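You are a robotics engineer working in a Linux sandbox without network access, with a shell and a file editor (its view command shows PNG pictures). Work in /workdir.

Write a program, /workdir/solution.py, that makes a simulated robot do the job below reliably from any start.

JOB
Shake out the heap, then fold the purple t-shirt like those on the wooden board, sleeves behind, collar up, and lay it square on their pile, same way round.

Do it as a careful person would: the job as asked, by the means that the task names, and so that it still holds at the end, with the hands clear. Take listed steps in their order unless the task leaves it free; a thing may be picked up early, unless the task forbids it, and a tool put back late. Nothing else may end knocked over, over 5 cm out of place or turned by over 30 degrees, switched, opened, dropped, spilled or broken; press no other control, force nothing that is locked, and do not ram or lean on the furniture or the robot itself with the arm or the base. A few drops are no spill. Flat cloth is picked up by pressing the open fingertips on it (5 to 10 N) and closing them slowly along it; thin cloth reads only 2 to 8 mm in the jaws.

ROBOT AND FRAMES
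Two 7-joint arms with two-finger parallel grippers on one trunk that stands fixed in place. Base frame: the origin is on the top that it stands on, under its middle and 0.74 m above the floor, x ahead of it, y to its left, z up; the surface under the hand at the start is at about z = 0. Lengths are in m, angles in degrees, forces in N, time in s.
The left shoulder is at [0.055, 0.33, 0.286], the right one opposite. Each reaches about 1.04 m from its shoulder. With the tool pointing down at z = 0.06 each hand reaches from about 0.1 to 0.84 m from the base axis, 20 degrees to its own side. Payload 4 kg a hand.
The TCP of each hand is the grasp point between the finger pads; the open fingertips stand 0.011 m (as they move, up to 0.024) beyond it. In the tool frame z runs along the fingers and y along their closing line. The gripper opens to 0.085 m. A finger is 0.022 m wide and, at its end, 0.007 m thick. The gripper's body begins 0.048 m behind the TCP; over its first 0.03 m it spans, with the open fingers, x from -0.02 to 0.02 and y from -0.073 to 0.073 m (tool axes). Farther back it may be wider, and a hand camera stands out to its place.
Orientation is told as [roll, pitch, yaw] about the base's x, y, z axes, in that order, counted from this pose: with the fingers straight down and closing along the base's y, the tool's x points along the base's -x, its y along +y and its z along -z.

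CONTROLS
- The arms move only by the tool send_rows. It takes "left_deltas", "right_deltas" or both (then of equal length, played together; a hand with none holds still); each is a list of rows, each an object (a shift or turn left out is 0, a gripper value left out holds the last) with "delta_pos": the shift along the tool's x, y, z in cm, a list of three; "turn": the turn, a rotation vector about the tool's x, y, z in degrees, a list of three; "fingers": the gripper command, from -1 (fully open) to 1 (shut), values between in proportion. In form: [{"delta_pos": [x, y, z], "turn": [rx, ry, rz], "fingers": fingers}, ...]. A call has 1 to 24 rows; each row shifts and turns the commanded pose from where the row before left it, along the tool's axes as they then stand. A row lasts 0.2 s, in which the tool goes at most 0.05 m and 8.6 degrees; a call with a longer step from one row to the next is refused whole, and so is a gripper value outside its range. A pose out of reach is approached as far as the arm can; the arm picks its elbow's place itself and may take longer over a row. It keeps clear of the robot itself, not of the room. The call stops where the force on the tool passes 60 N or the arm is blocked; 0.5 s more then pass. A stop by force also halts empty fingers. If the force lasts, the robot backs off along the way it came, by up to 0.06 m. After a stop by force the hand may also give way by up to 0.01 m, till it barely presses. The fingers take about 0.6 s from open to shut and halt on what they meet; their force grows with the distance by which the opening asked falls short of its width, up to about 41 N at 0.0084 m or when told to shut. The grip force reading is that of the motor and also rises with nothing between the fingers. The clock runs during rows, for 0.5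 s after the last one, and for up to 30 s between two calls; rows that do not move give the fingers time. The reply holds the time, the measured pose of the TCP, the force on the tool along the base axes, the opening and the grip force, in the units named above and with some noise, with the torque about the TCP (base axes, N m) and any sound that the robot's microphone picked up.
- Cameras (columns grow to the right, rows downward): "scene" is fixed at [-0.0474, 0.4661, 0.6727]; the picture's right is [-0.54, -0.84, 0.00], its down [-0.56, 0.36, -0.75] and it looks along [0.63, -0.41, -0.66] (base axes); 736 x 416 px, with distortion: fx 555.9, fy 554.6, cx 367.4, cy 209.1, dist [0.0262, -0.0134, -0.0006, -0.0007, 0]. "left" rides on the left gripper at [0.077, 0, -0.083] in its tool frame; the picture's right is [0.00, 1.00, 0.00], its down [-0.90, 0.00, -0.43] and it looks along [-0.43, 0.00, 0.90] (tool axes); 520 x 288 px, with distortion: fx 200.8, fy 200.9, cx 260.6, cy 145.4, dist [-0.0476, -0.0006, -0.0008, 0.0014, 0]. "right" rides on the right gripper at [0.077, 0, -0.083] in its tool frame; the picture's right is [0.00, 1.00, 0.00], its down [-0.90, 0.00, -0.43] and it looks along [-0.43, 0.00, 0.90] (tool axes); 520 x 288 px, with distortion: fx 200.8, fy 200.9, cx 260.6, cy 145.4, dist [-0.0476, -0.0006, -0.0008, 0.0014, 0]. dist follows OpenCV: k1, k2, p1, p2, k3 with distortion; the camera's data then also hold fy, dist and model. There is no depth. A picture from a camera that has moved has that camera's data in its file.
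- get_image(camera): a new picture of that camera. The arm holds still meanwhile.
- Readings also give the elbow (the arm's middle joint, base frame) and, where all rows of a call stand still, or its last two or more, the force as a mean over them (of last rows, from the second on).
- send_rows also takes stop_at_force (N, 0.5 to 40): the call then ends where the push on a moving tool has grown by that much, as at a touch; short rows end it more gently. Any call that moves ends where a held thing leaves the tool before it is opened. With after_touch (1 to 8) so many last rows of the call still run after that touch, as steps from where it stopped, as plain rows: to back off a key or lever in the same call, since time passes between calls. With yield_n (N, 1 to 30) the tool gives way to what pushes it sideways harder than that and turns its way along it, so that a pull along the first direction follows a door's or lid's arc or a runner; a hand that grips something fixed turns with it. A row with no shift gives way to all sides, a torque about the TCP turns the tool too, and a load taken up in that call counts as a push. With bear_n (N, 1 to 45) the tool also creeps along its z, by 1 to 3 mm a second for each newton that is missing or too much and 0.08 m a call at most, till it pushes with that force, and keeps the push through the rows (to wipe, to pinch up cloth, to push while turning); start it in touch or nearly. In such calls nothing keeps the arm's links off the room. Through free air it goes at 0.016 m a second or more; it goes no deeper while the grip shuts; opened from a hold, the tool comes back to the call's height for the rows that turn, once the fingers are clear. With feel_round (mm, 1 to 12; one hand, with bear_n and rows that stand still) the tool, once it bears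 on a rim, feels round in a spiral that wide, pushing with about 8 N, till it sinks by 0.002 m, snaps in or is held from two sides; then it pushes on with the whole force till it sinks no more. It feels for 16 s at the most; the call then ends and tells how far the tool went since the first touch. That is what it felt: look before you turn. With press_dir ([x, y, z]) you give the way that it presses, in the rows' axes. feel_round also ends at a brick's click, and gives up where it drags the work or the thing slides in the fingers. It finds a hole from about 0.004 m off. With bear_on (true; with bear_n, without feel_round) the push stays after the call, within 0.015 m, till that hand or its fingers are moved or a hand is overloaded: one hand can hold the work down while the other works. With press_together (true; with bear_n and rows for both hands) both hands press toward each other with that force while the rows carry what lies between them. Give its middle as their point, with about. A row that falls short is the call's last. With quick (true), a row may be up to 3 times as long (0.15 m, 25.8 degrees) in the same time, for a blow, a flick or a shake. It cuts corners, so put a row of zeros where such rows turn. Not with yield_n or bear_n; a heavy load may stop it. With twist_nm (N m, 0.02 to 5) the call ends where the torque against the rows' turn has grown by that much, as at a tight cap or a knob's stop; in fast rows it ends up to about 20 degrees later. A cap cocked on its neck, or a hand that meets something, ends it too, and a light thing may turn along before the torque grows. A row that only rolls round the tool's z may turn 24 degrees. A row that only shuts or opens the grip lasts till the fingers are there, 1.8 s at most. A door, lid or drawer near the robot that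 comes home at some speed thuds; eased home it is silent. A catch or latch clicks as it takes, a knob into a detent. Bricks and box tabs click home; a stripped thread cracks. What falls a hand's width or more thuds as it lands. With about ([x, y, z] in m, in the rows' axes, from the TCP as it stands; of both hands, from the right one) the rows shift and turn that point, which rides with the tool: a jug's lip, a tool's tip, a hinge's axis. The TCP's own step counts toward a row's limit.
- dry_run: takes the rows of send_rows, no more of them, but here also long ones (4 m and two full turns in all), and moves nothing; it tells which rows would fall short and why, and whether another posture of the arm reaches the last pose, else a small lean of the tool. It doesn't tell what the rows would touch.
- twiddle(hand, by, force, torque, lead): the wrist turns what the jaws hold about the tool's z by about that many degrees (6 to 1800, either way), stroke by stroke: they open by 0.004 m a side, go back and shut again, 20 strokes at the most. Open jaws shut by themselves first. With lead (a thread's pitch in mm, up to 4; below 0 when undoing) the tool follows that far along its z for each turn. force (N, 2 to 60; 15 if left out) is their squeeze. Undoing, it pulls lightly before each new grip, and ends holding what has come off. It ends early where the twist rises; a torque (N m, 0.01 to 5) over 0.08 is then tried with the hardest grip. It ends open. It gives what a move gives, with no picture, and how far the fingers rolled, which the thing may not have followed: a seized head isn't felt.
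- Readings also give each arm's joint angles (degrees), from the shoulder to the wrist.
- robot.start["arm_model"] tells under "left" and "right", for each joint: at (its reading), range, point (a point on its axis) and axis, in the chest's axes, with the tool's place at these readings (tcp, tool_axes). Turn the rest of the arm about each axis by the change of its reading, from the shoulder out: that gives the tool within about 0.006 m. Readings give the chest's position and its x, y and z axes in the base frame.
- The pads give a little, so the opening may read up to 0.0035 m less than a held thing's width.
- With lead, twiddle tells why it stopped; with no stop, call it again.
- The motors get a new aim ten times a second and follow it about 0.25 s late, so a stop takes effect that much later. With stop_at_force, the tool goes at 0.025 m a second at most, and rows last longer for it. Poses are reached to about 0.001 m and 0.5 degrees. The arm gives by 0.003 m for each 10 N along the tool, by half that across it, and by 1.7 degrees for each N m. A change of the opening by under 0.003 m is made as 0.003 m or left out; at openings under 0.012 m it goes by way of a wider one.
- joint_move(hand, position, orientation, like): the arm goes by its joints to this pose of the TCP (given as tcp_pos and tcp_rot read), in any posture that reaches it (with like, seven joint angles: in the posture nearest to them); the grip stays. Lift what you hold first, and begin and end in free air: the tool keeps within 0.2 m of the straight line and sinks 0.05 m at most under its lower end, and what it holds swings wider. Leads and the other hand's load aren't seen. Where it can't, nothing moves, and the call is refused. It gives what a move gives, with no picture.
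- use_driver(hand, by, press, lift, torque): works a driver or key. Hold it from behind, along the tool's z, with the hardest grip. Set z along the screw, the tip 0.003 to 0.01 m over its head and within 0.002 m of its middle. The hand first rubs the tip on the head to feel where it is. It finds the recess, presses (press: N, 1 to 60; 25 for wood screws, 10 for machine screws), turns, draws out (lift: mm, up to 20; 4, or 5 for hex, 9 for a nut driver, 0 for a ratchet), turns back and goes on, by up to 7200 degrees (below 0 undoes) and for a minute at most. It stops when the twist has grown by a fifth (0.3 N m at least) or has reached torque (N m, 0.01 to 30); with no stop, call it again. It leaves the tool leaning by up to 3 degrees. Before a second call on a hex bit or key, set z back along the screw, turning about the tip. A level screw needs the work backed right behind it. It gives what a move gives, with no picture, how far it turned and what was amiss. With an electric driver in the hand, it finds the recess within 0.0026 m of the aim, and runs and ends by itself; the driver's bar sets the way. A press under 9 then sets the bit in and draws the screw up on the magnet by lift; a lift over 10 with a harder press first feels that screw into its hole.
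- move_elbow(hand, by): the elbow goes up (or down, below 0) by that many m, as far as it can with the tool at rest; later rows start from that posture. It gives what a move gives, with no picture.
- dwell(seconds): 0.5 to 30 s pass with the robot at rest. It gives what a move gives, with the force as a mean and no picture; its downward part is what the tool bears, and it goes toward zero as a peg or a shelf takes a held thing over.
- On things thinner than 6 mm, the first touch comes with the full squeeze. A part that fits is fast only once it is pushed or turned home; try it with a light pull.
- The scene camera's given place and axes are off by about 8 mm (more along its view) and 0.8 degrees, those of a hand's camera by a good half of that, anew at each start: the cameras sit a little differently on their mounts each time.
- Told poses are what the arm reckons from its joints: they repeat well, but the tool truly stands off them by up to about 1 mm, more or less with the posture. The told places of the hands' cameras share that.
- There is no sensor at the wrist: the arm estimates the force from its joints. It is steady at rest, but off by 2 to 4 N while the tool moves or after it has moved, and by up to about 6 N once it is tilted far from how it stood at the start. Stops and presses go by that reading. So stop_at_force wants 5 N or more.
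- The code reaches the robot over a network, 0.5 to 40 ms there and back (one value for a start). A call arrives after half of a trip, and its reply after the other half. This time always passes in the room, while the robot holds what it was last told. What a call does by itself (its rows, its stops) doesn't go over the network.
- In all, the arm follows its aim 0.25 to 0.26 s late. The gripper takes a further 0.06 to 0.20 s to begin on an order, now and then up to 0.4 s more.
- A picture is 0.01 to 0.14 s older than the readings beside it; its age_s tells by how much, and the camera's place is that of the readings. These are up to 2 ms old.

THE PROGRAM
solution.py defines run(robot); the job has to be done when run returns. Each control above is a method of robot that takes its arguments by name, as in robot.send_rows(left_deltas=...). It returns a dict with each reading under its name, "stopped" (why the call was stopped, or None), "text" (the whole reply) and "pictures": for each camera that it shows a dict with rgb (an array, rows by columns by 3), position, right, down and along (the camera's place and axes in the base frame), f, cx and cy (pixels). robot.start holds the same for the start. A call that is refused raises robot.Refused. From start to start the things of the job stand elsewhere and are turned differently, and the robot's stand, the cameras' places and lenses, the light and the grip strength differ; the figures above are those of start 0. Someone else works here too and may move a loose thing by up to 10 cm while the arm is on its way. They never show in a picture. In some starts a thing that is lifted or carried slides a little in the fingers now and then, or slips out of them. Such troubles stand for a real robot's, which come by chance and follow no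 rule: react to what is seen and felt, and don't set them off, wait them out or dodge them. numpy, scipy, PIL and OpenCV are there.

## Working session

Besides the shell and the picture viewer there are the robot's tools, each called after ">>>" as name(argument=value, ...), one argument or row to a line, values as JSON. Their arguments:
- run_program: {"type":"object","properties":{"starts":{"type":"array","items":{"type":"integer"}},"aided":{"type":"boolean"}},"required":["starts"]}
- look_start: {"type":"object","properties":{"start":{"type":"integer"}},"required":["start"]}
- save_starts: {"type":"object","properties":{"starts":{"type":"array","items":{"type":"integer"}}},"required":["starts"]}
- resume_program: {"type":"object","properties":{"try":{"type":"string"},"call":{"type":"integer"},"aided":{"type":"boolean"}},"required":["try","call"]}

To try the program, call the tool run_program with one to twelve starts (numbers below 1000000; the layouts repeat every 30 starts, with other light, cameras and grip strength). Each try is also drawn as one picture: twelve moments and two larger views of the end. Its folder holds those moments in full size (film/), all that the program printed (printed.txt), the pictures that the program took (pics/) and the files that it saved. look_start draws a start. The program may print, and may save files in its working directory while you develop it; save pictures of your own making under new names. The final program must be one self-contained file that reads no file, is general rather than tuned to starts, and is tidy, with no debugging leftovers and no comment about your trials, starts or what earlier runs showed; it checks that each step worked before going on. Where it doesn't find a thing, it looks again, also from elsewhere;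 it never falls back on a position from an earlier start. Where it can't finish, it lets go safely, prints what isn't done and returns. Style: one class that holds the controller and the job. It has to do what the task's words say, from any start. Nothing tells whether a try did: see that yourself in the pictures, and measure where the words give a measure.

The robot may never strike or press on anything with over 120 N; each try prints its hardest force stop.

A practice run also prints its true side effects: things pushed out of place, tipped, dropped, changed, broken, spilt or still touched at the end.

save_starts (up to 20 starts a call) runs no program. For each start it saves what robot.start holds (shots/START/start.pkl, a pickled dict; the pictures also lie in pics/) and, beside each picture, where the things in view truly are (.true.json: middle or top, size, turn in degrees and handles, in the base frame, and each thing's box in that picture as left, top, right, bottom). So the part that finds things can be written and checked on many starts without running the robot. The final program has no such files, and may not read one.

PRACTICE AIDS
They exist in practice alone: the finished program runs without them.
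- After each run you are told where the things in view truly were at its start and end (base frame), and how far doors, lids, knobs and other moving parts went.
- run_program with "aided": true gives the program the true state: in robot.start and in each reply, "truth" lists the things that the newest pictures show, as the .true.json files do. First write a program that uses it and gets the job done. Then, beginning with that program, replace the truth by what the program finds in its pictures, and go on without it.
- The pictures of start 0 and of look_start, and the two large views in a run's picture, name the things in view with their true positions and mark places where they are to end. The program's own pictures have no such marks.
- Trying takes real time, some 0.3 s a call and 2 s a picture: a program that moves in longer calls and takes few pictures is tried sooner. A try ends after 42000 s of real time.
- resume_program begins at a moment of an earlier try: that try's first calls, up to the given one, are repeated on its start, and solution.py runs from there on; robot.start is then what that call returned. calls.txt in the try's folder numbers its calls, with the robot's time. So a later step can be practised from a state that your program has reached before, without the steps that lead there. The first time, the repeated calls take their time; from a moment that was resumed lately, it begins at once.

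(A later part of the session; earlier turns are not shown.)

```bash
cd /workdir && cat src/00_head.py src/10_plan.py
```

```text
"""Shake out a t-shirt, fold it and lay it on the pile, with two arms that stand in a corner.

Places are in the table's frame: the base frame turned so that x points at the right wall and y at
the left wall. Lengths are in m, angles in degrees. A hand's pose is the place of its shut fingertips
and the rotation matrix of the tool.
"""
from collections import namedtuple

import cv2
import numpy as np
from scipy import linalg, ndimage
from scipy.spatial.transform import Rotation

HANDS = ("left", "right")
OTHER = {"left": "right", "right": "left"}
X, Y, UP = np.eye(3)
TOOL_AT_REST = np.diag([-1.0, 1.0, -1.0])
ROW_TIME, MAX_ROWS, FULL_OPENING, TIP = 0.2, 24, 0.085, 0.024
CAMERA_PLACE = np.array([0.077, 0.0, -0.083 - TIP])
CAMERA_ALONG, CAMERA_UP = np.array([-0.43, 0.0, 0.90]), np.array([0.90, 0.0, 0.43])
# Balls (place in the tool frame, radius) that cover the fingers, the gripper and its cameras.
HAND_BALLS = np.array([
    [0, 0, -0.005, 0.018], [0, 0.04, -0.055, 0.026], [0, -0.04, -0.055, 0.026],
    [0, 0, -0.105, 0.042], [0.077, 0, -0.088, 0.024], [0.06, 0.025, -0.155, 0.026],
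    [0.06, -0.025, -0.155, 0.026], [0, 0, -0.17, 0.04], [0, 0, -0.24, 0.04]])
# Capsules (two ends, radius) that cover the robot's camera mast.
MAST = np.array([[0, 0, 0, 0, 0, 0.06, 0.05], [0.025, 0.025, 0.1, -0.05, -0.05, 0.1, 0.035],
                 [0, 0, 0.1, -0.11, -0.11, 0.85, 0.03], [-0.11, -0.11, 0.85, -0.08, -0.08, 0.9, 0.1]])
SHELF_DEPTH, SHELF_HEIGHT, PINBOARD_DEPTH = 0.20, 0.865, 0.015
MARGIN, FREE_KNOTS, JOINT_SPEED = 0.03, 12, 55.0
CELL = 0.002
# The top edge of a t-shirt: distances from its middle, and heights over the corners of the collar.
TOP_EDGE = np.array([[0, 30, 50, 66, 80, 90, 110, 130, 150, 170, 200],
                     [-9, -6, -2, 0, -13, -17, -25, -34, -46, -62, -95]]) / 1000

# Where a hand's shut fingertips are to go and how the tool is to stand, with the tolerances of the
# place, of the closing line's azimuth (spin) and slope (tilt), and of the fingers' direction (lean).
# hang is the length of the cloth below the hand; the way to a free goal is the planner's choice.
Goal = namedtuple("Goal", "p R shift spin tilt lean hang free",
                  defaults=(0.001, 2.0, 1.0, 2.0, 0.0, False))


# A thing seen from above: its cells, their places, its outline (anticlockwise, a point each CELL),
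# and which points of the outline are in plain sight.
Shape = namedtuple("Shape", "mask places line plain picture")
# A folded shirt: its middle, the way to its collar, its length and its width.
Packet = namedtuple("Packet", "middle up length width")


class Setback(Exception):
    """A step did not work; the job goes on from what is seen next."""


def unit(v):
    v = np.asarray(v, float)
    return v / np.maximum(np.linalg.norm(v, axis=-1, keepdims=True), 1e-12)


def toward(azimuth, elevation=0.0):
    a, e = np.radians([azimuth, elevation])
    return np.array([np.cos(a) * np.cos(e), np.sin(a) * np.cos(e), np.sin(e)])


def azimuth(v):
    return float(np.degrees(np.arctan2(v[1], v[0])))


def at(p, z):
    """The place over p at the height z."""
    return np.array([p[0], p[1], z], float)


def turn(vector):
    """The rotation matrices of rotation vectors in degrees."""
    v = np.asarray(vector, float)
    return Rotation.from_rotvec(v.reshape(-1, 3), degrees=True).as_matrix().reshape(v.shape + (3,))


def turn_of(R):
    """The rotation vectors in degrees of rotation matrices."""
    w = np.stack([R[..., 2, 1] - R[..., 1, 2], R[..., 0, 2] - R[..., 2, 0],
                  R[..., 1, 0] - R[..., 0, 1]], -1) / 2
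    cosine = (R[..., 0, 0] + R[..., 1, 1] + R[..., 2, 2] - 1) / 2
    return unit(w) * np.degrees(np.arctan2(np.linalg.norm(w, axis=-1), cosine))[..., None]


def frame(z, x):
    """The rotation with this z axis and its x axis as near to x as may be."""
    z = unit(z)
    x = unit(x - z * np.dot(x, z))
    return np.stack([x, np.cross(z, x), z], 1)


def down(camera_side, lean=0.0, lean_to=0.0):
    """The tool pointing down, its camera toward an azimuth, the fingers leant toward another."""
    return turn(lean * toward(lean_to - 90)) @ frame(-UP, toward(camera_side))


def looking(place, target, picture_up):
    """The pose that sets a hand's camera at a place and aims it at a target."""
    place = np.asarray(place, float)
    R = frame(target - place, picture_up) @ frame(CAMERA_ALONG, CAMERA_UP).T
    return place - R @ CAMERA_PLACE, R


def tip_setback(opening):
    """How far the fingertips draw back along the tool as they open."""
    return 0.057 * (1 - np.sqrt(1 - ((opening / 2 - 0.0062) / 0.057) ** 2))


def below(values, limit):
    return np.maximum(limit - values, 0)


def crowding(gaps, comfort):
    """The fault of gaps: slight below the comfortable width, grave below the margin."""
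    return below(gaps, MARGIN) / 0.007 + below(gaps, comfort) / 0.08


def project(picture, points):
    """The pixels of points; those that the camera cannot see land far outside the picture."""
    d = np.asarray(points, float) - picture["position"]
    depth = d @ picture["along"]
    x, y = (d @ picture[k] / np.maximum(depth, 1e-3) for k in ("right", "down"))
    k1, k2, p1, p2, k3 = picture["dist"]
    r2 = x * x + y * y
    gain = 1 + r2 * (k1 + r2 * (k2 + r2 * k3))
    u = picture["f"] * (x * gain + 2 * p1 * x * y + p2 * (r2 + 2 * x * x)) + picture["cx"]
    v = picture["fy"] * (y * gain + p1 * (r2 + 2 * y * y) + 2 * p2 * x * y) + picture["cy"]
    widest = 1.6 * (picture["cx"] ** 2 + picture["cy"] ** 2) / picture["f"] ** 2
    return np.where(((depth < 0.01) | (r2 > widest))[..., None], -1e4, np.stack([u, v], -1))


def rays(picture, pixels):
    pixels = np.asarray(pixels, float)
    K = np.array([[picture["f"], 0, picture["cx"]], [0, picture["fy"], picture["cy"]], [0, 0, 1]])
    n = cv2.undistortPoints(pixels.reshape(-1, 1, 2), K, np.array(picture["dist"], float))
    n = n.reshape(pixels.shape)
    return unit(n[..., :1] * picture["right"] + n[..., 1:] * picture["down"] + picture["along"])


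def on_level(picture, pixels, z):
    """Where the rays of pixels meet the level plane at the height z."""
    d = rays(picture, pixels)
    return picture["position"] + d * ((z - picture["position"][2]) / d[..., 2])[..., None]


def sample(picture, values, points):
    """Per-pixel values as seen at a 2D array of points; NaN outside the picture."""
    uv = project(picture, points).astype(np.float32)
    return cv2.remap(values.astype(np.float32), uv[..., 0], uv[..., 1], cv2.INTER_LINEAR,
                     borderValue=(np.nan,) * 4)


def purple(picture):
    r, g, b = cv2.split(cv2.GaussianBlur(picture["rgb"].astype(np.float32), (0, 0), 0.8) + 4)
    return (b > 1.13 * g) & (b > 0.93 * r) & (r > 0.98 * g) & (b > 22)


def pink(picture):
    r, g, b = cv2.split(cv2.GaussianBlur(picture["rgb"].astype(np.float32), (0, 0), 0.8) + 4)
    return (r > 1.2 * g) & (b > 0.88 * g) & (b < 0.97 * r) & (g > 60)


def resampled(line, step):
    arc = np.r_[0, np.cumsum(np.linalg.norm(np.diff(line, axis=0), axis=1))]
    return np.stack([np.interp(np.arange(0, arc[-1], step), arc, column) for column in line.T], 1)


def disc(radius):
    return cv2.getStructuringElement(cv2.MORPH_ELLIPSE, (2 * int(radius / CELL) + 1,) * 2)


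def left_of(v):
    return np.cross(UP, v)


class ShirtFolder:
    """The controller of both arms and the job."""

    def __init__(self, robot):
        self.robot = robot
        self.reading = robot.start
        self.random = np.random.default_rng(0)
        self.to_table, self.walls = self.find_corner()
        self.arms = {hand: self.arm_model(hand) for hand in HANDS}
        self.aim = {hand: self.pose(hand) for hand in HANDS}
        self.floor = 0.17
        self.route = None

    # ---------------------------------------------------------------- kinematics

    def arm_model(self, hand):
        start = self.robot.start
        model = start["arm_model"][hand]
        axes = np.array(start["chest axes"]) @ self.to_table.T
        origin = self.to_table @ start["chest position"]
        axis = unit(model["axis"] @ axes)
        tool = np.array(model["tool_axes"]) @ axes
        return dict(at=np.array(model["at"]), range=np.array(model["range"]), axis=axis,
                    cross=np.array([np.cross(np.eye(3), a) for a in axis]),
                    point=model["point"] @ axes + origin, tool=frame(tool[2], tool[0]),
                    tip=model["tcp"] @ axes + origin + TIP * tool[2])

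    def forward(self, hand, q):
        """For n postures: the fingertips, the tool's axes, the joints' points and the Jacobian."""
        arm, n = self.arms[hand], len(q)
        angle = np.radians(q - arm["at"])[:, :, None, None]
        K = arm["cross"]
        turns = np.eye(3) + np.sin(angle) * K + (1 - np.cos(angle)) * (K @ K)
        R, shift = np.tile(np.eye(3), (n, 1, 1)), np.zeros((n, 3))
        points, axes = np.empty((2, n, 7, 3))
        for i in range(7):
            points[:, i], axes[:, i] = R @ arm["point"][i] + shift, R @ arm["axis"][i]
            R = R @ turns[:, i]
            shift = points[:, i] - R @ arm["point"][i]
        tip = R @ arm["tip"] + shift
        return tip, R @ arm["tool"], points, np.dstack([np.cross(axes, tip[:, None] - points), axes])

    def follow(self, hand, q, p, R, turning, steps):
        """Postures near q that come close to poses; turning weighs the rotation against the place."""
        limits = self.arms[hand]["range"]
        weight = np.repeat([1.0, turning], 3)
        for _ in range(steps):
            tip, tool, _, J = self.forward(hand, q)
            error = np.hstack([p - tip, np.radians(turn_of(R @ tool.transpose(0, 2, 1)))]) * weight
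            J = J * weight
            gram = J.transpose(0, 2, 1) @ J + 2e-4 * np.eye(6)
            dq = np.degrees(J @ np.linalg.solve(gram, error[..., None]))[..., 0]
            q = q + dq * np.minimum(1, 30 / (np.abs(dq).max(1, keepdims=True) + 1e-9))
            q = np.clip(q, limits[:, 0] + 3, limits[:, 1] - 3)
        return q

    @staticmethod
    def ball_gaps(a, b):
        """The gap from each ball (place, radius) of a to the nearest one of b, in n scenes."""
        square = ((a[..., :3] ** 2).sum(-1)[:, :, None] + (b[..., :3] ** 2).sum(-1)[:, None]
                  - 2 * a[..., :3] @ b[..., :3].transpose(0, 2, 1))
        return (np.sqrt(np.abs(square)) - b[:, None, :, 3]).min(2) - a[..., 3]

    @staticmethod
    def post_gaps(balls):
        """The gaps of balls to the camera mast between the arms."""
        start, run = MAST[:, :3], MAST[:, 3:6] - MAST[:, :3]
        offset = balls[:, :, None, :3] - start
        share = np.clip((offset * run).sum(-1) / (run * run).sum(-1), 0, 1)
        gaps = np.linalg.norm(offset - share[..., None] * run, axis=-1) - MAST[:, 6]
        return gaps.min(2) - balls[..., 3]

    def arm_terms(self, hand, q, track):
        """For n postures and their goals: weighted faults, the flaw (over 1: unfit), the balls that
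        cover the arm, and the joint motion that only swings the elbow."""
        tip, tool, points, J = self.forward(hand, q)
        shoulder, elbow, wrist = points[:, 1], points[:, 3], points[:, 5]
        centres = [shoulder * [1, 1, k] for k in (0.2, 0.45, 0.72)]
        centres += [shoulder + (elbow - shoulder) * k for k in (0, 0.2, 0.4, 0.6, 0.8)]
        centres += [elbow + J[:, 3, 3:] * k for k in (-0.02, 0.02)]
        centres += [elbow + (wrist - elbow) * k for k in (0.25, 0.5, 0.75, 1)]
        gripper = tip[:, None] + (HAND_BALLS[:, :3] - TIP * UP) @ tool.transpose(0, 2, 1)
        radii = np.r_[[0.05] * 3, 0.06, [0.05] * 6, [0.045] * 4, HAND_BALLS[:, 3]]
        balls = np.dstack([np.hstack([np.stack(centres, 1), gripper]), np.tile(radii, (len(q), 1))])
        x, y, z, r = np.moveaxis(balls[:, 4:], 2, 0)
        shelf = np.hypot(below(x, self.walls[0] - SHELF_DEPTH), below(z, SHELF_HEIGHT))
        pinboard = PINBOARD_DEPTH * np.clip(z / 0.1 - 1, 0, 1)
        gaps = np.hstack([np.minimum(shelf, self.walls[0] - x - pinboard) - r, self.walls[1] - y - r,
                          self.post_gaps(balls[:, 4:]), np.delete(z - r, 10, 1) + 0.015,
                          self.ball_gaps(balls[:, 13:], balls[:, :7]) - 0.01])
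        limits = self.arms[hand]["range"]
        ends = np.minimum(q - limits[:, 0], limits[:, 1] - q)
        swing = np.stack([(-1) ** i * np.linalg.det(np.delete(J, i, 1)) for i in range(7)], 1)
        sines, cosines = np.sin(np.radians(q)), np.cos(np.radians(q))
        faults = np.hstack([
            (tip - track["p"]) * track["p_weight"],
            ((tool - track["R"])[:, :, 1:] * track["R_weight"]).reshape(-1, 6),
            crowding(gaps, 0.07), below(ends, 16) / 3 + below(ends, 40) / 25,
            q[:, [2, 4]] / 75, below(q[:, 5:6], 25) / 30,
            below(z - r, track["floor"] - 0.04) / 0.01,
            below(-tool[:, 2, 2:], 0.0) * (track["hang"] > 0) / 0.04,
            below(np.hypot(sines[:, [1, 5, 1]], np.c_[cosines[:, [2, 4]], sines[:, 5]]), 0.65) / 0.06,
            below(q[:, 3:4], 38) / 4])
        flaw = np.maximum(np.abs(faults[:, :9]).max(1) / 3.5,
                          below(np.minimum(gaps.min(1), ends.min(1) / 500), MARGIN) / (MARGIN - 0.006))
        return faults, flaw, balls, unit(swing)

    def pair_terms(self, left, right, tracks):
        """Weighted faults of the arms' balls against each other and the cloth, and the flaw."""
        gaps = self.ball_gaps(left[:, 4:], right[:, 4:])
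        columns = np.hstack([self.ball_gaps(left[:, 8:], right[:, :4]),
                             self.ball_gaps(right[:, 8:], left[:, :4])])
        gaps = np.hstack([gaps, columns])
        hangs = [track["hang"] for track in tracks]
        a = np.where(hangs[0] > 0, left[:, 14, :3], right[:, 14, :3])
        b = np.where(hangs[1] > 0, right[:, 14, :3], a)
        hang = np.maximum(*hangs)
        cloth = np.stack([a + (b - a) * across - UP * (0.1 + below(0.1, hang) * depth)
                          for across in (0, 0.25, 0.5, 0.75, 1) for depth in (0.1, 0.4, 0.7, 1)], 1)
        cloth = np.dstack([cloth[..., :2], np.maximum(cloth[..., 2], 0), cloth[..., 0] * 0 + 0.04])
        brush = np.minimum(self.ball_gaps(cloth, np.hstack([left[:, :14], right[:, :14]])),
                           self.post_gaps(cloth))
        stretch = (np.linalg.norm(left[:, 14, :3] - right[:, 14, :3], axis=1, keepdims=True)
                   - np.linalg.norm(tracks[0]["p"] - tracks[1]["p"], axis=1, keepdims=True))
        faults = np.hstack([crowding(gaps - 0.01, 0.11), below(brush, 0.02) * (hang > 0) / 0.03,
                            np.maximum(stretch / 0.003, -stretch / 0.02) * (np.minimum(*hangs) > 0)])
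        return faults, below(gaps.min(1), MARGIN) / (MARGIN - 0.006)

    # ---------------------------------------------------------------- planning

    def tracks(self, stages):
        """Each hand's goals spread over knots, and the number of knots in each stage.

        A hand without a goal in a stage goes where it must to make room for the other; a hand that
        holds cloth takes the nearer of the two rolls that give its goal's closing line.
        """
        lasts = {hand: Goal(*self.aim[hand], None) for hand in HANDS}
        knots, counts = {hand: [] for hand in HANDS}, []
        for stage in stages:
            count = max(FREE_KNOTS if goal.free else int(np.linalg.norm(goal.p - lasts[h].p) / 0.045) + 1
                        for h, goal in stage.items())
            counts.append(count)
            for hand in HANDS:
                last, goal = lasts[hand], stage.get(hand)
                if goal is None:
                    goal = last._replace(shift=1e3, spin=1e6, tilt=1e6, lean=1e6, hang=0.0, free=True)
                if goal.hang and goal.R[:, 0] @ last.R[:, 0] < 0:
                    goal = goal._replace(R=goal.R * [-1, -1, 1])
                before = goal if last.shift is None or goal.free else last
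                ends = [np.r_[np.ones(3) * g.shift, np.radians([g.spin, g.spin, g.tilt] + [g.lean] * 3)]
                        for g in (before, goal)]
                rotation = Rotation.from_matrix(goal.R @ last.R.T).as_rotvec(degrees=True)
                for share in np.arange(1, count + 1) / count:
                    between = goal.free and (share < 1 or hand not in stage)
                    weight = (not between) / (ends[0] + (ends[1] - ends[0]) * share)
                    height = self.aim[hand][0][2] + 0.04 * len(knots[hand])
                    knots[hand].append(dict(
                        p=last.p + (goal.p - last.p) * share, R=turn(rotation * share) @ last.R,
                        p_weight=weight[:3], R_weight=weight[3:].reshape(2, 3).T, hang=[goal.hang],
                        floor=[min(self.floor, height) * between], free=[goal.free],
                        slack=[min(goal.spin, goal.lean, goal.tilt), goal.spin, goal.lean]))
                lasts[hand] = goal
        return [{key: np.array([knot[key] for knot in knots[hand]]) for key in knots[hand][0]}
                for hand in HANDS], counts

    def guesses(self, hand, track, counts, may_flip, n=48):
        """n rough joint paths along a track, and for each whether the tool is rolled half a turn."""
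        rnd, q = self.random, np.tile(self.joints(hand), (n, 1))
        flip = np.where(may_flip & (rnd.random(n) < 0.5), -1, 1)
        roll = np.stack([flip, flip, np.ones(n)], 1)[:, None]
        noise = rnd.normal(0, 1, (n, 3)) * rnd.random((n, 1))
        path = []
        for end, count in zip(np.cumsum(counts), counts):
            tilt, spin, lean = np.minimum(track["slack"][end - 1], 50)
            offset = turn(noise * [(tilt + lean) / 2, (tilt + lean) / 2, spin])
            if not track["p_weight"][end - 1].any():
                path += [q] * count
            elif track["free"][end - 1, 0]:
                seeds = q + rnd.normal(0, 1, (n, 7)) * rnd.uniform(0, 70, (n, 1))
                goal = self.follow(hand, seeds, track["p"][end - 1],
                                   offset @ track["R"][end - 1] * roll, 0.3, 16)
                bow = rnd.normal(0, 1, (n, 7)) * rnd.uniform(0, 20, (n, 1))
                path += [q + (goal - q) * s + bow * np.sin(np.pi * s)
                         for s in np.arange(1, count + 1) / count]
            else:
                for k in range(end - count, end):
                    q = self.follow(hand, q, track["p"][k], offset @ track["R"][k] * roll,
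                                    0.3 / (1 + tilt / 8), 2)
                    path.append(q)
            q = path[-1]
        return np.stack(path, 1), roll

    def path_terms(self, Q, tracks):
        """For n paths (n, knots, 14): the faults and flaws at each knot, and the elbows' swings."""
        n, count = Q.shape[:2]
        tracks = [{k: np.concatenate([v] * n) for k, v in track.items()} for track in tracks]
        q = Q.reshape(-1, 2, 7)
        faults, flaws, balls, swings = zip(*[self.arm_terms(hand, q[:, i], tracks[i])
                                             for i, hand in enumerate(HANDS)])
        pair, flaw = self.pair_terms(*balls, tracks)
        return (np.hstack([*faults, pair]).reshape(n, count, -1),
                np.max([*flaws, flaw], 0).reshape(n, count), np.stack(swings, 1).reshape(n, count, 2, 7))

    def refine(self, Q, tracks, slip=12.0):
        """Bend a path till it meets its goals, keeps clear, and needs no swing of the elbows.

        Rows only steer the tool, and the arm follows them with the least joint motion; so only a
        path without such swings is the one that the arm takes. Gives the path, its cost and flaw.
        """
        count, now = len(Q), np.hstack([self.joints(hand) for hand in HANDS])
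        steps = np.eye(count) - np.eye(count, k=-1)
        smooth = steps.T @ steps / 14 ** 2 + np.diff(steps, axis=0).T @ np.diff(steps, axis=0) / 12 ** 2
        smooth = np.kron(smooth, np.diag(np.tile([1, 1, 1, 1, 0.8, 0.8, 0.5], 2)))
        nudges = np.vstack([np.zeros(14), 0.02 * np.eye(14)])[:, None]
        knot, arm = np.arange(count)[:, None], np.arange(2)

        def measure(Q, faults, swings, slip):
            step = (steps @ (Q - now)).reshape(count, 2, 7)
            mean = (swings + np.vstack([swings[:1], swings[:-1]])) / 2
            drift, offset = (mean * step).sum(2), (Q - now).ravel()
            cost = (faults ** 2).sum() + (drift ** 2).sum() / slip ** 2 + offset @ smooth @ offset
            return cost, step, mean, drift

        for _ in range(40):
            slip = max(0.2, slip * 0.7)
            faults, _, swings = self.path_terms(Q + nudges, tracks)
            cost, step, mean, drift = measure(Q, faults[0], swings[0], slip)
            J = (faults[1:] - faults[0]).transpose(1, 0, 2) / 0.02
            bend = (swings[1:] - swings[0]) / 0.02
            D = np.zeros((count, 2, count, 2, 7))
            for lag, sign in ((1, -1), (0, 1)):
                there = np.maximum(knot[:, 0] - lag, 0)
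                part = np.einsum("ajkai,kai->kaj", bend.reshape(2, 7, count, 2, 7)[:, :, there], step)
                D[knot, arm, there[:, None], arm] += part / 2 + sign * mean * (knot >= lag)[..., None]
            D = D.reshape(2 * count, -1) / slip
            H = smooth + D.T @ D + linalg.block_diag(*(J @ J.transpose(0, 2, 1)))
            g = (smooth @ (Q - now).ravel() + D.T @ drift.ravel() / slip
                 + (J @ faults[0][..., None]).ravel())
            bands = np.array([np.pad(np.diagonal(H, -k), (0, k)) for k in range(min(42, len(H)))])
            trials = []
            for damping in (0.002, 0.02, 0.2, 2, 20):
                damped = np.vstack([bands[0] + damping, bands[1:]])
                trials.append(Q - linalg.solveh_banded(damped, g, lower=True).reshape(Q.shape))
            faults, flaws, swings = self.path_terms(np.array(trials), tracks)
            results = [measure(t, f, s, slip) for t, f, s in zip(trials, faults, swings)]
            best = int(np.argmin([result[0] for result in results]))
            Q, gain = trials[best], 1 - results[best][0] / cost
            if slip == 0.2 and gain < 0.012:
                break
        return Q, results[best][0], self.rehearse(Q, tracks)

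    def rehearse(self, Q, tracks):
        """The worst flaw on the paths that the arms take if their tools follow Q."""
        taken = []
        for hand, path in zip(HANDS, np.hsplit(Q, 2)):
            q = self.joints(hand)[None]
            path = np.vstack([q, path])
            poses = self.forward(hand, np.linspace(path[:-1], path[1:], 4, axis=1)[:, 1:].reshape(-1, 7))
            taken.append([q := self.follow(hand, q, p, R, 0.3, 2) for p, R in zip(*poses[:2])][2::3])
        faults, flaws, _ = self.path_terms(np.dstack(taken).transpose(1, 0, 2), tracks)
        self.flaws = flaws[0], faults[0]
        return max(flaws.max(), np.abs(np.hstack(np.squeeze(taken, 2)) - Q).max() / 12)

    def plan(self, stages, flips=(), attempts=6):
        """Set the route: a joint path of both arms through stages (goals for one hand or both).

        The hands among flips may stand rolled by half a turn against their goals.
        """
        tracks, counts = self.tracks(stages)
        choices = []
        for hand, track in zip(HANDS, tracks):
            Q, roll = self.guesses(hand, track, counts, hand in flips)
            many = {k: np.concatenate([v] * len(Q)) for k, v in track.items()}
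            many["R"] = (track["R"] * roll[:, None]).reshape(-1, 3, 3)
            faults, _, balls, _ = self.arm_terms(hand, Q.reshape(-1, 7), many)
            faults, balls = faults.reshape(len(Q), -1), balls.reshape(len(Q), len(Q[0]), -1, 4)
            moves = np.diff(Q, axis=1, prepend=np.tile(self.joints(hand), (len(Q), 1, 1)))
            cost = 4 * np.log1p(faults ** 2 / 4).sum(1) + (moves ** 2).sum((1, 2)) / 14 ** 2
            choices.append([(cost[i], Q[i], {**track, "R": track["R"] * roll[i]}, balls[i])
                            for i in np.argsort(cost)[:attempts]])
        pairs = [(a, b) for a in choices[0] for b in choices[1]]
        costs = [a[0] + b[0] + 4 * np.log1p(self.pair_terms(a[3], b[3], tracks)[0] ** 2 / 4).sum()
                 for a, b in pairs]
        costs, results = np.reshape(costs, (attempts, attempts)), []
        while len(results) < attempts:
            i, j = np.unravel_index(costs.argmin(), costs.shape)
            a, b = choices[0][i], choices[1][j]
            Q, cost, flaw = self.refine(np.hstack([a[1], b[1]]), [a[2], b[2]])
            results.append((max(flaw, 0.6), cost, Q, [a[2], b[2]], self.flaws))
            costs[i] *= 2
            costs[:, j] *= 2
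            flaw, cost, Q, tracks, self.flaws = min(results, key=lambda result: result[:2])
            if flaw < 0.6 + 0.08 * len(results):
                break
        self.verdict = flaw, cost, len(results)
        if flaw > 1:
            raise Setback("there is no room for a move")
        self.route = Q, tracks, counts
```

```bash
cd /workdir && cat src/20_move.py src/30_see.py src/40_job.py
```

```text
    # ---------------------------------------------------------------- motion

    def joints(self, hand):
        return np.array(self.reading[hand + "_joint angles"], float)

    def pose(self, hand):
        R = Rotation.from_euler("xyz", self.reading[hand + "_tcp_rot"], degrees=True).as_matrix()
        R = self.to_table @ R @ TOOL_AT_REST
        return self.to_table @ self.reading[hand + "_tcp_pos"] + TIP * R[:, 2], R

    def send(self, rows, openings=None, **options):
        """Send one pose a row for each hand, with openings (one, or one a row). True if all ran."""
        for first in range(0, len(next(iter(rows.values()))), MAX_ROWS):
            deltas = {}
            for hand, poses in rows.items():
                deltas[hand + "_deltas"] = chunk = []
                for i, (p, R) in list(enumerate(poses))[first:first + MAX_ROWS]:
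                    p0, R0 = self.aim[hand]
                    shift = p - p0 - TIP * (R - R0)[:, 2]
                    chunk.append({"delta_pos": (100 * R0.T @ shift).tolist(),
                                  "turn": turn_of(R0.T @ R).tolist()})
                    if openings and hand in openings:
                        opening = np.broadcast_to(openings[hand], len(poses))[i]
                        chunk[-1]["fingers"] = float(np.clip(1 - 2 * opening / FULL_OPENING, -1, 1))
                    self.aim[hand] = p, R
            self.reading = self.robot.send_rows(**deltas, **options)
            cut = bool(self.reading["stopped"]) or "out of reach" in self.reading["text"]
            if cut or "bear_n" in options:
                self.aim.update({hand: self.pose(hand) for hand in rows})
            if cut:
                return False
        return True

    def move(self, poses, speed=0.22, spin=40.0, ease=0.0, least=0.0, openings=None):
        """Take hands through poses in step; ease is the time to get up to speed, least each leg's."""
        knots = {h: [self.aim[h]] + list(path) for h, path in poses.items()}
        legs = {h: [(b[0] - a[0], turn_of(b[1] @ a[1].T)) for a, b in zip(path, path[1:])]
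                for h, path in knots.items()}
        lasts = np.max([[max(np.linalg.norm(d) / speed, np.linalg.norm(w) / spin, 1e-4)
                         for d, w in path] for path in legs.values()], 0)
        lasts = np.maximum(lasts, least)
        times = np.r_[0, np.cumsum(lasts)]
        pace = np.convolve(np.ones(int(np.ceil(times[-1] / ROW_TIME))),
                           np.ones(1 + int(round(ease / ROW_TIME))))
        rows = {h: [] for h in poses}
        for time in np.cumsum(pace) / pace.sum() * times[-1]:
            k = min(np.searchsorted(times, time) - 1, len(lasts) - 1)
            share = (time - times[k]) / lasts[k]
            for h in poses:
                (p, R), (d, w) = knots[h][k], legs[h][k]
                rows[h].append((p + d * share, turn(w * share) @ R))
        if not self.send(rows, openings, **({"quick": True} if speed > 0.225 or spin > 42 else {})):
            raise Setback("a move was cut short: %s" % (self.reading["stopped"] or "out of reach"))

    def play(self, stages=None, speed=0.35, spin=80.0, ease=0.2, openings=None):
        """Run the next stages of the route (or all), mending it where the arms have strayed."""
        Q, tracks, counts = self.route
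        left = sum(counts[:stages])
        while left:
            now = np.hstack([self.joints(hand) for hand in HANDS])
            if self.rehearse(Q, tracks) > 0.9:
                Q, _, flaw = self.refine(Q, tracks, 3.0)
                if flaw > 1.1:
                    raise Setback("the arms have strayed from their way")
            knots = np.vstack([now, Q[:left]])
            dense = np.vstack([now, np.linspace(knots[:-1], knots[1:], 3, axis=1)[:, 1:].reshape(-1, 14)])
            poses = {hand: self.forward(hand, q)[:2] for hand, q in zip(HANDS, np.hsplit(dense, 2))}
            lasts = [np.abs(np.diff(dense, axis=0)).max(1) / JOINT_SPEED]
            for P, R in poses.values():
                lasts += [np.linalg.norm(np.diff(P, axis=0), axis=1) / speed,
                          np.linalg.norm(turn_of(R[1:] @ R[:-1].transpose(0, 2, 1)), axis=1) / spin]
            lasts = np.max(lasts, 0)
            calls = np.ceil(lasts.sum() / (MAX_ROWS * ROW_TIME - ease - 0.7))
            count = np.abs(lasts.cumsum()[1::2] - lasts.sum() / calls).argmin() + 1
            self.move({hand: list(zip(P, R))[1:2 * count + 1] for hand, (P, R) in poses.items()},
                      speed, spin, ease, lasts[:2 * count], openings)
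            self.last_knot = Q[count - 1]
            Q, left = Q[count:], left - count
            tracks = [{key: values[count:] for key, values in track.items()} for track in tracks]
        self.route = Q, tracks, counts[stages:]

    def go(self, *stages, flips=(), **options):
        self.plan(stages, flips)
        self.play(**options)

    def keep(self, hand, hang, shift=0.02):
        """The goal of a hand that holds cloth about where it is."""
        return Goal(*self.aim[hand], shift, 30, 30, 30, hang)

    def pinch(self, hands, opening, height=0.0):
        """Press the open fingertips down to a height, and shut them slowly along it."""
        widths = opening * np.array([1, 1, 1, 0.75, 0.5, 0.25, 0, 0, 0])
        poses = {}
        for hand in hands:
            p, R = self.aim[hand]
            R = frame(np.cross(R[:, 0], at(R[:, 1], 0)), np.cross(at(R[:, 1], 0), R[:, 2]))
            poses[hand] = [(at(p, height) + R[:, 2] * tip_setback(w), R @ turn(0.7 * (i % 2) * UP))
                           for i, w in enumerate(np.r_[opening, widths[:-1]])]
        self.send(poses, {hand: widths for hand in hands})

    def let_go(self, hands, opening=0.03):
        self.send({hand: [(self.aim[hand][0] + 2e-4 * (i % 2) * UP, self.aim[hand][1]) for i in range(3)]
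                   for hand in hands}, {hand: opening for hand in hands})

    def shake(self, hands, stroke, times=3):
        shares = [0.5, 1, 0, -1] + [0, 1, 0, -1] * (times - 1) + [-0.4, 0]
        self.send({hand: [(self.aim[hand][0] + stroke * share, self.aim[hand][1]) for share in shares]
                   for hand in hands}, quick=True)

    # ---------------------------------------------------------------- vision

    def in_table_frame(self, picture):
        turned = {k: self.to_table @ picture[k] for k in ("position", "right", "down", "along")}
        return {**picture, **turned}

    def picture(self, camera):
        return self.in_table_frame(self.robot.get_image(camera=camera)["pictures"][camera])

    def find_corner(self):
        """The table's frame and the walls, from where the wood's colour ends in two lines."""
        pictures = [self.robot.start["pictures"][hand] for hand in HANDS]
        warmth = []
        for picture in pictures:
            rgb = cv2.GaussianBlur(picture["rgb"].astype(np.float32), (0, 0), 1) + 2
            hidden = ndimage.binary_dilation(purple(picture) | (rgb.max(2) < 55), iterations=4)
            warmth.append(np.where(hidden, np.nan, np.log(rgb[..., 0] / rgb[..., 2])))
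        across, along = np.arange(0.25, 0.9, 0.002), np.arange(-0.35, 0.9, 0.006)
        found = []
        for angle in np.arange(33.0, 58.0):
            axes, edges = turn(angle * UP), []
            for normal, side in (axes[:2], axes[1::-1]):
                points = across[:, None, None] * normal + along[:, None] * side
                maps = [sample(p, w, points) for p, w in zip(pictures, warmth)]
                drop = sum(np.clip(np.nan_to_num(m[:-6] - m[6:]), -0.15, 0.15).sum(1) for m in maps)
                edges.append((drop.max(), across[3 + drop.argmax()]))
            found.append((edges[0][0] + edges[1][0], angle, edges[0][1], edges[1][1]))
        _, angle, *walls = max(found)
        return turn(angle * UP), np.array(walls)

    def shape(self, picture, colour=purple, z=0.003, low=(-0.3, -0.2), high=None):
        """The largest patch of a colour, seen as lying at a height between two corners, or None."""
        high = self.walls if high is None else high
        x, y = np.meshgrid(np.arange(low[0], high[0], CELL), np.arange(low[1], high[1], CELL))
        places = np.dstack([x, y, np.full_like(x, z)])
        coloured = colour(picture)
        share = sample(picture, coloured, places)
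        dark = sample(picture, ~coloured & (picture["rgb"].max(2) < 60), places)
        mask = (ndimage.gaussian_filter(np.nan_to_num(share), 1) > 0.5).astype(np.uint8)
        labels, count = ndimage.label(cv2.morphologyEx(mask, cv2.MORPH_CLOSE, disc(0.008)))
        sizes = np.bincount(labels.ravel())[1:]
        if count == 0 or sizes.max() * CELL ** 2 < 0.003:
            return None
        mask = ndimage.binary_fill_holes(labels == sizes.argmax() + 1)
        cells = max(cv2.findContours(mask.astype(np.uint8), cv2.RETR_EXTERNAL, cv2.CHAIN_APPROX_NONE)[0],
                    key=len)[::-1, 0]
        line = ndimage.gaussian_filter1d(places[cells[:, 1], cells[:, 0]], 1.5, axis=0, mode="wrap")
        line = resampled(np.vstack([line, line[:1]]), CELL)
        hidden = ndimage.binary_opening(~(dark < 0.5), iterations=3)
        hidden = ndimage.binary_dilation(hidden, iterations=5, border_value=1)
        i, j = np.round((line[:, :2] - low) / CELL).astype(int).T
        return Shape(mask, places, line, ~hidden[j, i], picture)

    @staticmethod
    def bends(shape, reach):
        """At each point of an outline: how far it turns within reach, and the way out of the shape."""
        n = int(reach / CELL)
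        before = unit(shape.line - np.roll(shape.line, n, 0))
        after = unit(np.roll(shape.line, -n, 0) - shape.line)
        angle = np.degrees(np.arctan2(np.cross(before, after)[:, 2], (before * after).sum(1)))
        return angle, -left_of(unit(before + after))

    def find_hem(self, shape):
        """The two square corners of a straight edge as long as the hem, each with its way out."""
        angle, outward = self.bends(shape, 0.04)
        peaks = ndimage.maximum_filter1d(angle, 41, mode="wrap") == angle
        corners = np.flatnonzero(peaks & (angle > 55) & shape.plain)
        for a, b in zip(corners, np.roll(corners, -1)):
            edge = np.roll(shape.line, -a, 0)[:(b - a) % len(angle) + 1]
            along = unit(edge[-1] - edge[0])
            if (0.39 < np.linalg.norm(edge[-1] - edge[0]) < 0.5 and max(angle[[a, b]]) < 120
                    and np.abs((edge - edge[0]) @ left_of(along)).max() < 0.025):
                return [(shape.line[i], outward[i]) for i in (a, b)]
        return None

    @staticmethod
    def find_collar(shape, reach=0.14):
        """The best match of a shirt's top edge in an outline: its error, its middle, the way up."""
        x = np.linspace(0, TOP_EDGE[0, -1], 200)
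        half = resampled(np.c_[x, np.interp(x, *TOP_EDGE)], CELL)[:int(reach / CELL)] @ [1, 1j]
        model = np.r_[half[:0:-1], -half.conj()]
        index = (np.arange(len(shape.line))[:, None] + np.arange(1 - len(half), len(half))) % len(shape.line)
        seen = (shape.line[:, :2] @ [1, 1j])[index]
        across = ((seen - seen.mean(1, keepdims=True)) * (model - model.mean()).conj()).sum(1)
        across /= np.abs(across)
        middle = seen.mean(1) - across * model.mean()
        local = (seen - middle[:, None]) / across[:, None]
        error = np.sqrt(((local.imag - np.interp(np.abs(local.real), *TOP_EDGE)) ** 2).mean(1)
                        + 0.1 * ((local.real - model.real) ** 2).mean(1))
        i = np.where(shape.plain[index].all(1), error, 1).argmin()
        return (error[i], np.array([middle[i].real, middle[i].imag, 0]),
                np.array([-across[i].imag, across[i].real, 0]))

    def find_tip(self, shape, way=None):
        """The end that sticks out most (or farthest one way), and its way out."""
        angle, outward = self.bends(shape, 0.05)
        spokes = shape.line - shape.places[shape.mask].mean(0)
        score = angle / 4000 + (np.linalg.norm(spokes, axis=1) if way is None else spokes @ way)
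        i = np.where(shape.plain & (shape.line[:, :2] < self.walls - 0.05).all(1), score, -9).argmax()
        return shape.line[i], outward[i]

    @staticmethod
    def measure_packet(shape):
        """The rectangle round a folded shirt; the collar is at the end whose corners are cut off."""
        line = shape.line
        axes = [toward(a) for a in np.arange(0, 180, 0.25)]
        cells = shape.places[shape.mask]
        up = min(axes, key=lambda u: np.ptp(line @ u) * np.ptp(line @ left_of(u)) * (1 + 0.01 * np.ptp(line @ left_of(u))))
        along, across = line @ up, line @ left_of(up)
        middle = up * (along.max() + along.min()) / 2 + left_of(up) * (across.max() + across.min()) / 2
        if (cells.mean(0) - middle) @ up > 0:
            up = -up
        return Packet(at(middle, line[0, 2]), up, np.ptp(along), np.ptp(across))

    # ---------------------------------------------------------------- handling

    def bay(self, ahead, left, z):
        """A place told along and across the corner's bisector, kept clear of the walls."""
        left += np.clip(0.45 * (self.walls[1] - self.walls[0]), -0.05, 0.04)
        return np.minimum(ahead * toward(45) + left * toward(135) + z * UP, [*self.walls - 0.08, z])

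    @staticmethod
    def holding(p, line, shift=0.02, slack=60.0, lean=0.0, lean_to=45.0):
        """The goal of a hand that holds cloth whose plane has the azimuth line."""
        return Goal(np.array(p, float), down(line, lean, lean_to), shift, slack, slack, slack, p[2])

    def spread(self, ahead, span, z, shift=0.012):
        """The goals of both hands as they hold the shirt up across the corner."""
        lean = np.interp(z, [0.3, 0.7], [0, 50])
        return {hand: self.holding(self.bay(ahead, side * span / 2, z), 135, shift, 45, lean)
                for hand, side in zip(HANDS, (1, -1))}

    @staticmethod
    def viewing(place, target, picture_up):
        pose = looking(place, np.array(target, float), toward(picture_up))
        return Goal(*pose, 0.03, 25, 12, 8, 0.0, True)

    def survey(self):
        """The shirt as each hand's camera sees it from above the table."""
        self.go({"left": self.viewing((0.10, 0.30, 0.55), (0.13, 0.27, 0), -5),
                 "right": self.viewing((0.29, 0.07, 0.55), (0.26, 0.12, 0), 95)},
                openings=dict.fromkeys(HANDS, FULL_OPENING))
        return [shape for hand in HANDS if (shape := self.shape(self.picture(hand)))]

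    def take(self, spots, then, meanwhile=None, opening=0.05, spin=10.0):
        """Pinch the cloth at spots (for each hand a place and the azimuth of the pinched ridge),
        with the route planned on through the stages that follow."""
        stages = [{**(meanwhile or {}),
                   **{hand: Goal(at(p, z), down(ridge), 0.001, spin, 1, 20, 0.0, free)
                      for hand, (p, ridge) in spots.items()}}
                  for z, free in ((0.09, True), (0.02, False))]
        self.plan(stages + then, tuple(spots))
        self.play(2, openings=dict.fromkeys(spots, opening))
        self.pinch(spots, opening, 0.001)

    def shake_and_lay(self, depth, span):
        """The stages that lift the shirt by two ends and lay it down with its lower edge trailing."""
        return [self.spread(0.26, 0.9 * span, 0.4, 0.04), self.spread(0.21, span, depth + 0.08),
                self.spread(0.15, span, depth + 0.02), self.spread(0.25, span, depth - 0.05),
                self.spread(0.36, span, depth - 0.14), self.spread(0.45, span, depth - 0.32),
                self.spread(0.46, span, 0.1, 0.02)]

    def run_shake_and_lay(self):
        self.play(2)
        self.shake(HANDS, 0.035 * toward(45) + 0.015 * UP, 2)
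        self.play(speed=0.22, ease=0.4)

    def open_heap(self, tip, way):
        """From one end of the heap to the shirt laid down by both sleeves."""
        lift = [self.holding((0.2, 0.28, 0.4), azimuth(way), 0.05, 90),
                self.holding((0.14, 0.3, 0.87), 105, 0.015, 60, 80, 105)]
        drag = [self.holding(p, 105, 0.015, 60, lean, 100) for p, lean in (
            ((0.05, 0.33, 0.81), 75), ((0.2, 0.28, 0.73), 65), ((0.33, 0.21, 0.65), 60),
            ((0.41, 0.16, 0.58), 55))]
        self.take({"right": (tip - 0.015 * way, azimuth(way))}, [{"right": g} for g in lift + drag],
                  opening=0.06)
        self.play(2)
        self.shake(["right"], 0.04 * toward(105) + 0.015 * UP, 3)
        self.play(speed=0.22, ease=0.4)
        tip, way = self.look_for_end("left", toward(155))
        self.take({"left": (tip - 0.012 * way, azimuth(way))}, self.shake_and_lay(0.56, 0.6)[:-1]
                  + [{"left": self.spread(0.46, 0.6, 0.12)["left"], "right": self.spread(0.42, 0.6, 0.25)["right"]}],
                  {"right": self.keep("right", 0.58)}, spin=20)
        self.run_shake_and_lay()
        self.let_go(["left"])
        tip, way = self.look_for_end("left", toward(205))
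        self.take({"left": (tip - 0.015 * way, azimuth(way))}, self.shake_and_lay(0.58, 0.6),
                  {"right": self.keep("right", 0.25)}, spin=20)
        self.run_shake_and_lay()
        self.let_go(HANDS)

    def look_for_end(self, hand, way):
        other = OTHER[hand]
        self.go({hand: self.viewing((0.1, 0.28, 0.45), (0.12, 0.26, 0), -5),
                 other: self.keep(other, self.aim[other][0][2])}, openings={hand: FULL_OPENING})
        return self.find_tip(self.shape(self.picture(hand)), way)

    def by_side(self, spots):
        """Two spots dealt out to the hands."""
        return dict(zip(HANDS, sorted(spots, key=lambda spot: spot[0] @ toward(-45))))

    def lay_by_hem(self, corners):
        spots = self.by_side([(p - 0.02 * way, azimuth(way) + 90) for p, way in corners])
        span = np.linalg.norm(spots["left"][0] - spots["right"][0])
        self.take(spots, self.shake_and_lay(0.645, span), spin=20)
        self.run_shake_and_lay()
        self.let_go(HANDS)

    def fold_in_half(self, middle, up, half=0.16):
        inside = np.interp(half, *TOP_EDGE) - 0.02
        spots = self.by_side([(middle + inside * up + side * half * left_of(up), azimuth(up) + 90 - 12 * side)
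                              for side in (1, -1)])
        end, y = self.walls[0] - 0.06, min(self.walls[1] - 0.27, 0.24)
        path = [(0.0, 0.66, 50), (0.0, 0.63, 50), (-0.12, 0.57, 45), (-0.32, 0.36, 25), (-0.34, 0.27, 10),
                (-0.2, 0.23, 10), (-0.06, 0.12, 15), (0.0, 0.025, 20)]
        stages = [{hand: self.holding((end + x, y + side * half, z), 90, 0.002, 25, lean, 0)
                   for hand, side in zip(HANDS, (1, -1))} for x, z, lean in path]
        self.take(spots, [self.spread(0.26, 2 * half, 0.4), self.spread(0.3, 2 * half, 0.71)] + stages)
        self.play(2)
        self.shake(HANDS, 0.035 * toward(45) + 0.015 * UP, 2)
        self.play(speed=0.2, ease=0.4)
        self.let_go(HANDS)
        self.move({hand: [(self.aim[hand][0] + 0.06 * UP, self.aim[hand][1])] for hand in HANDS})
```

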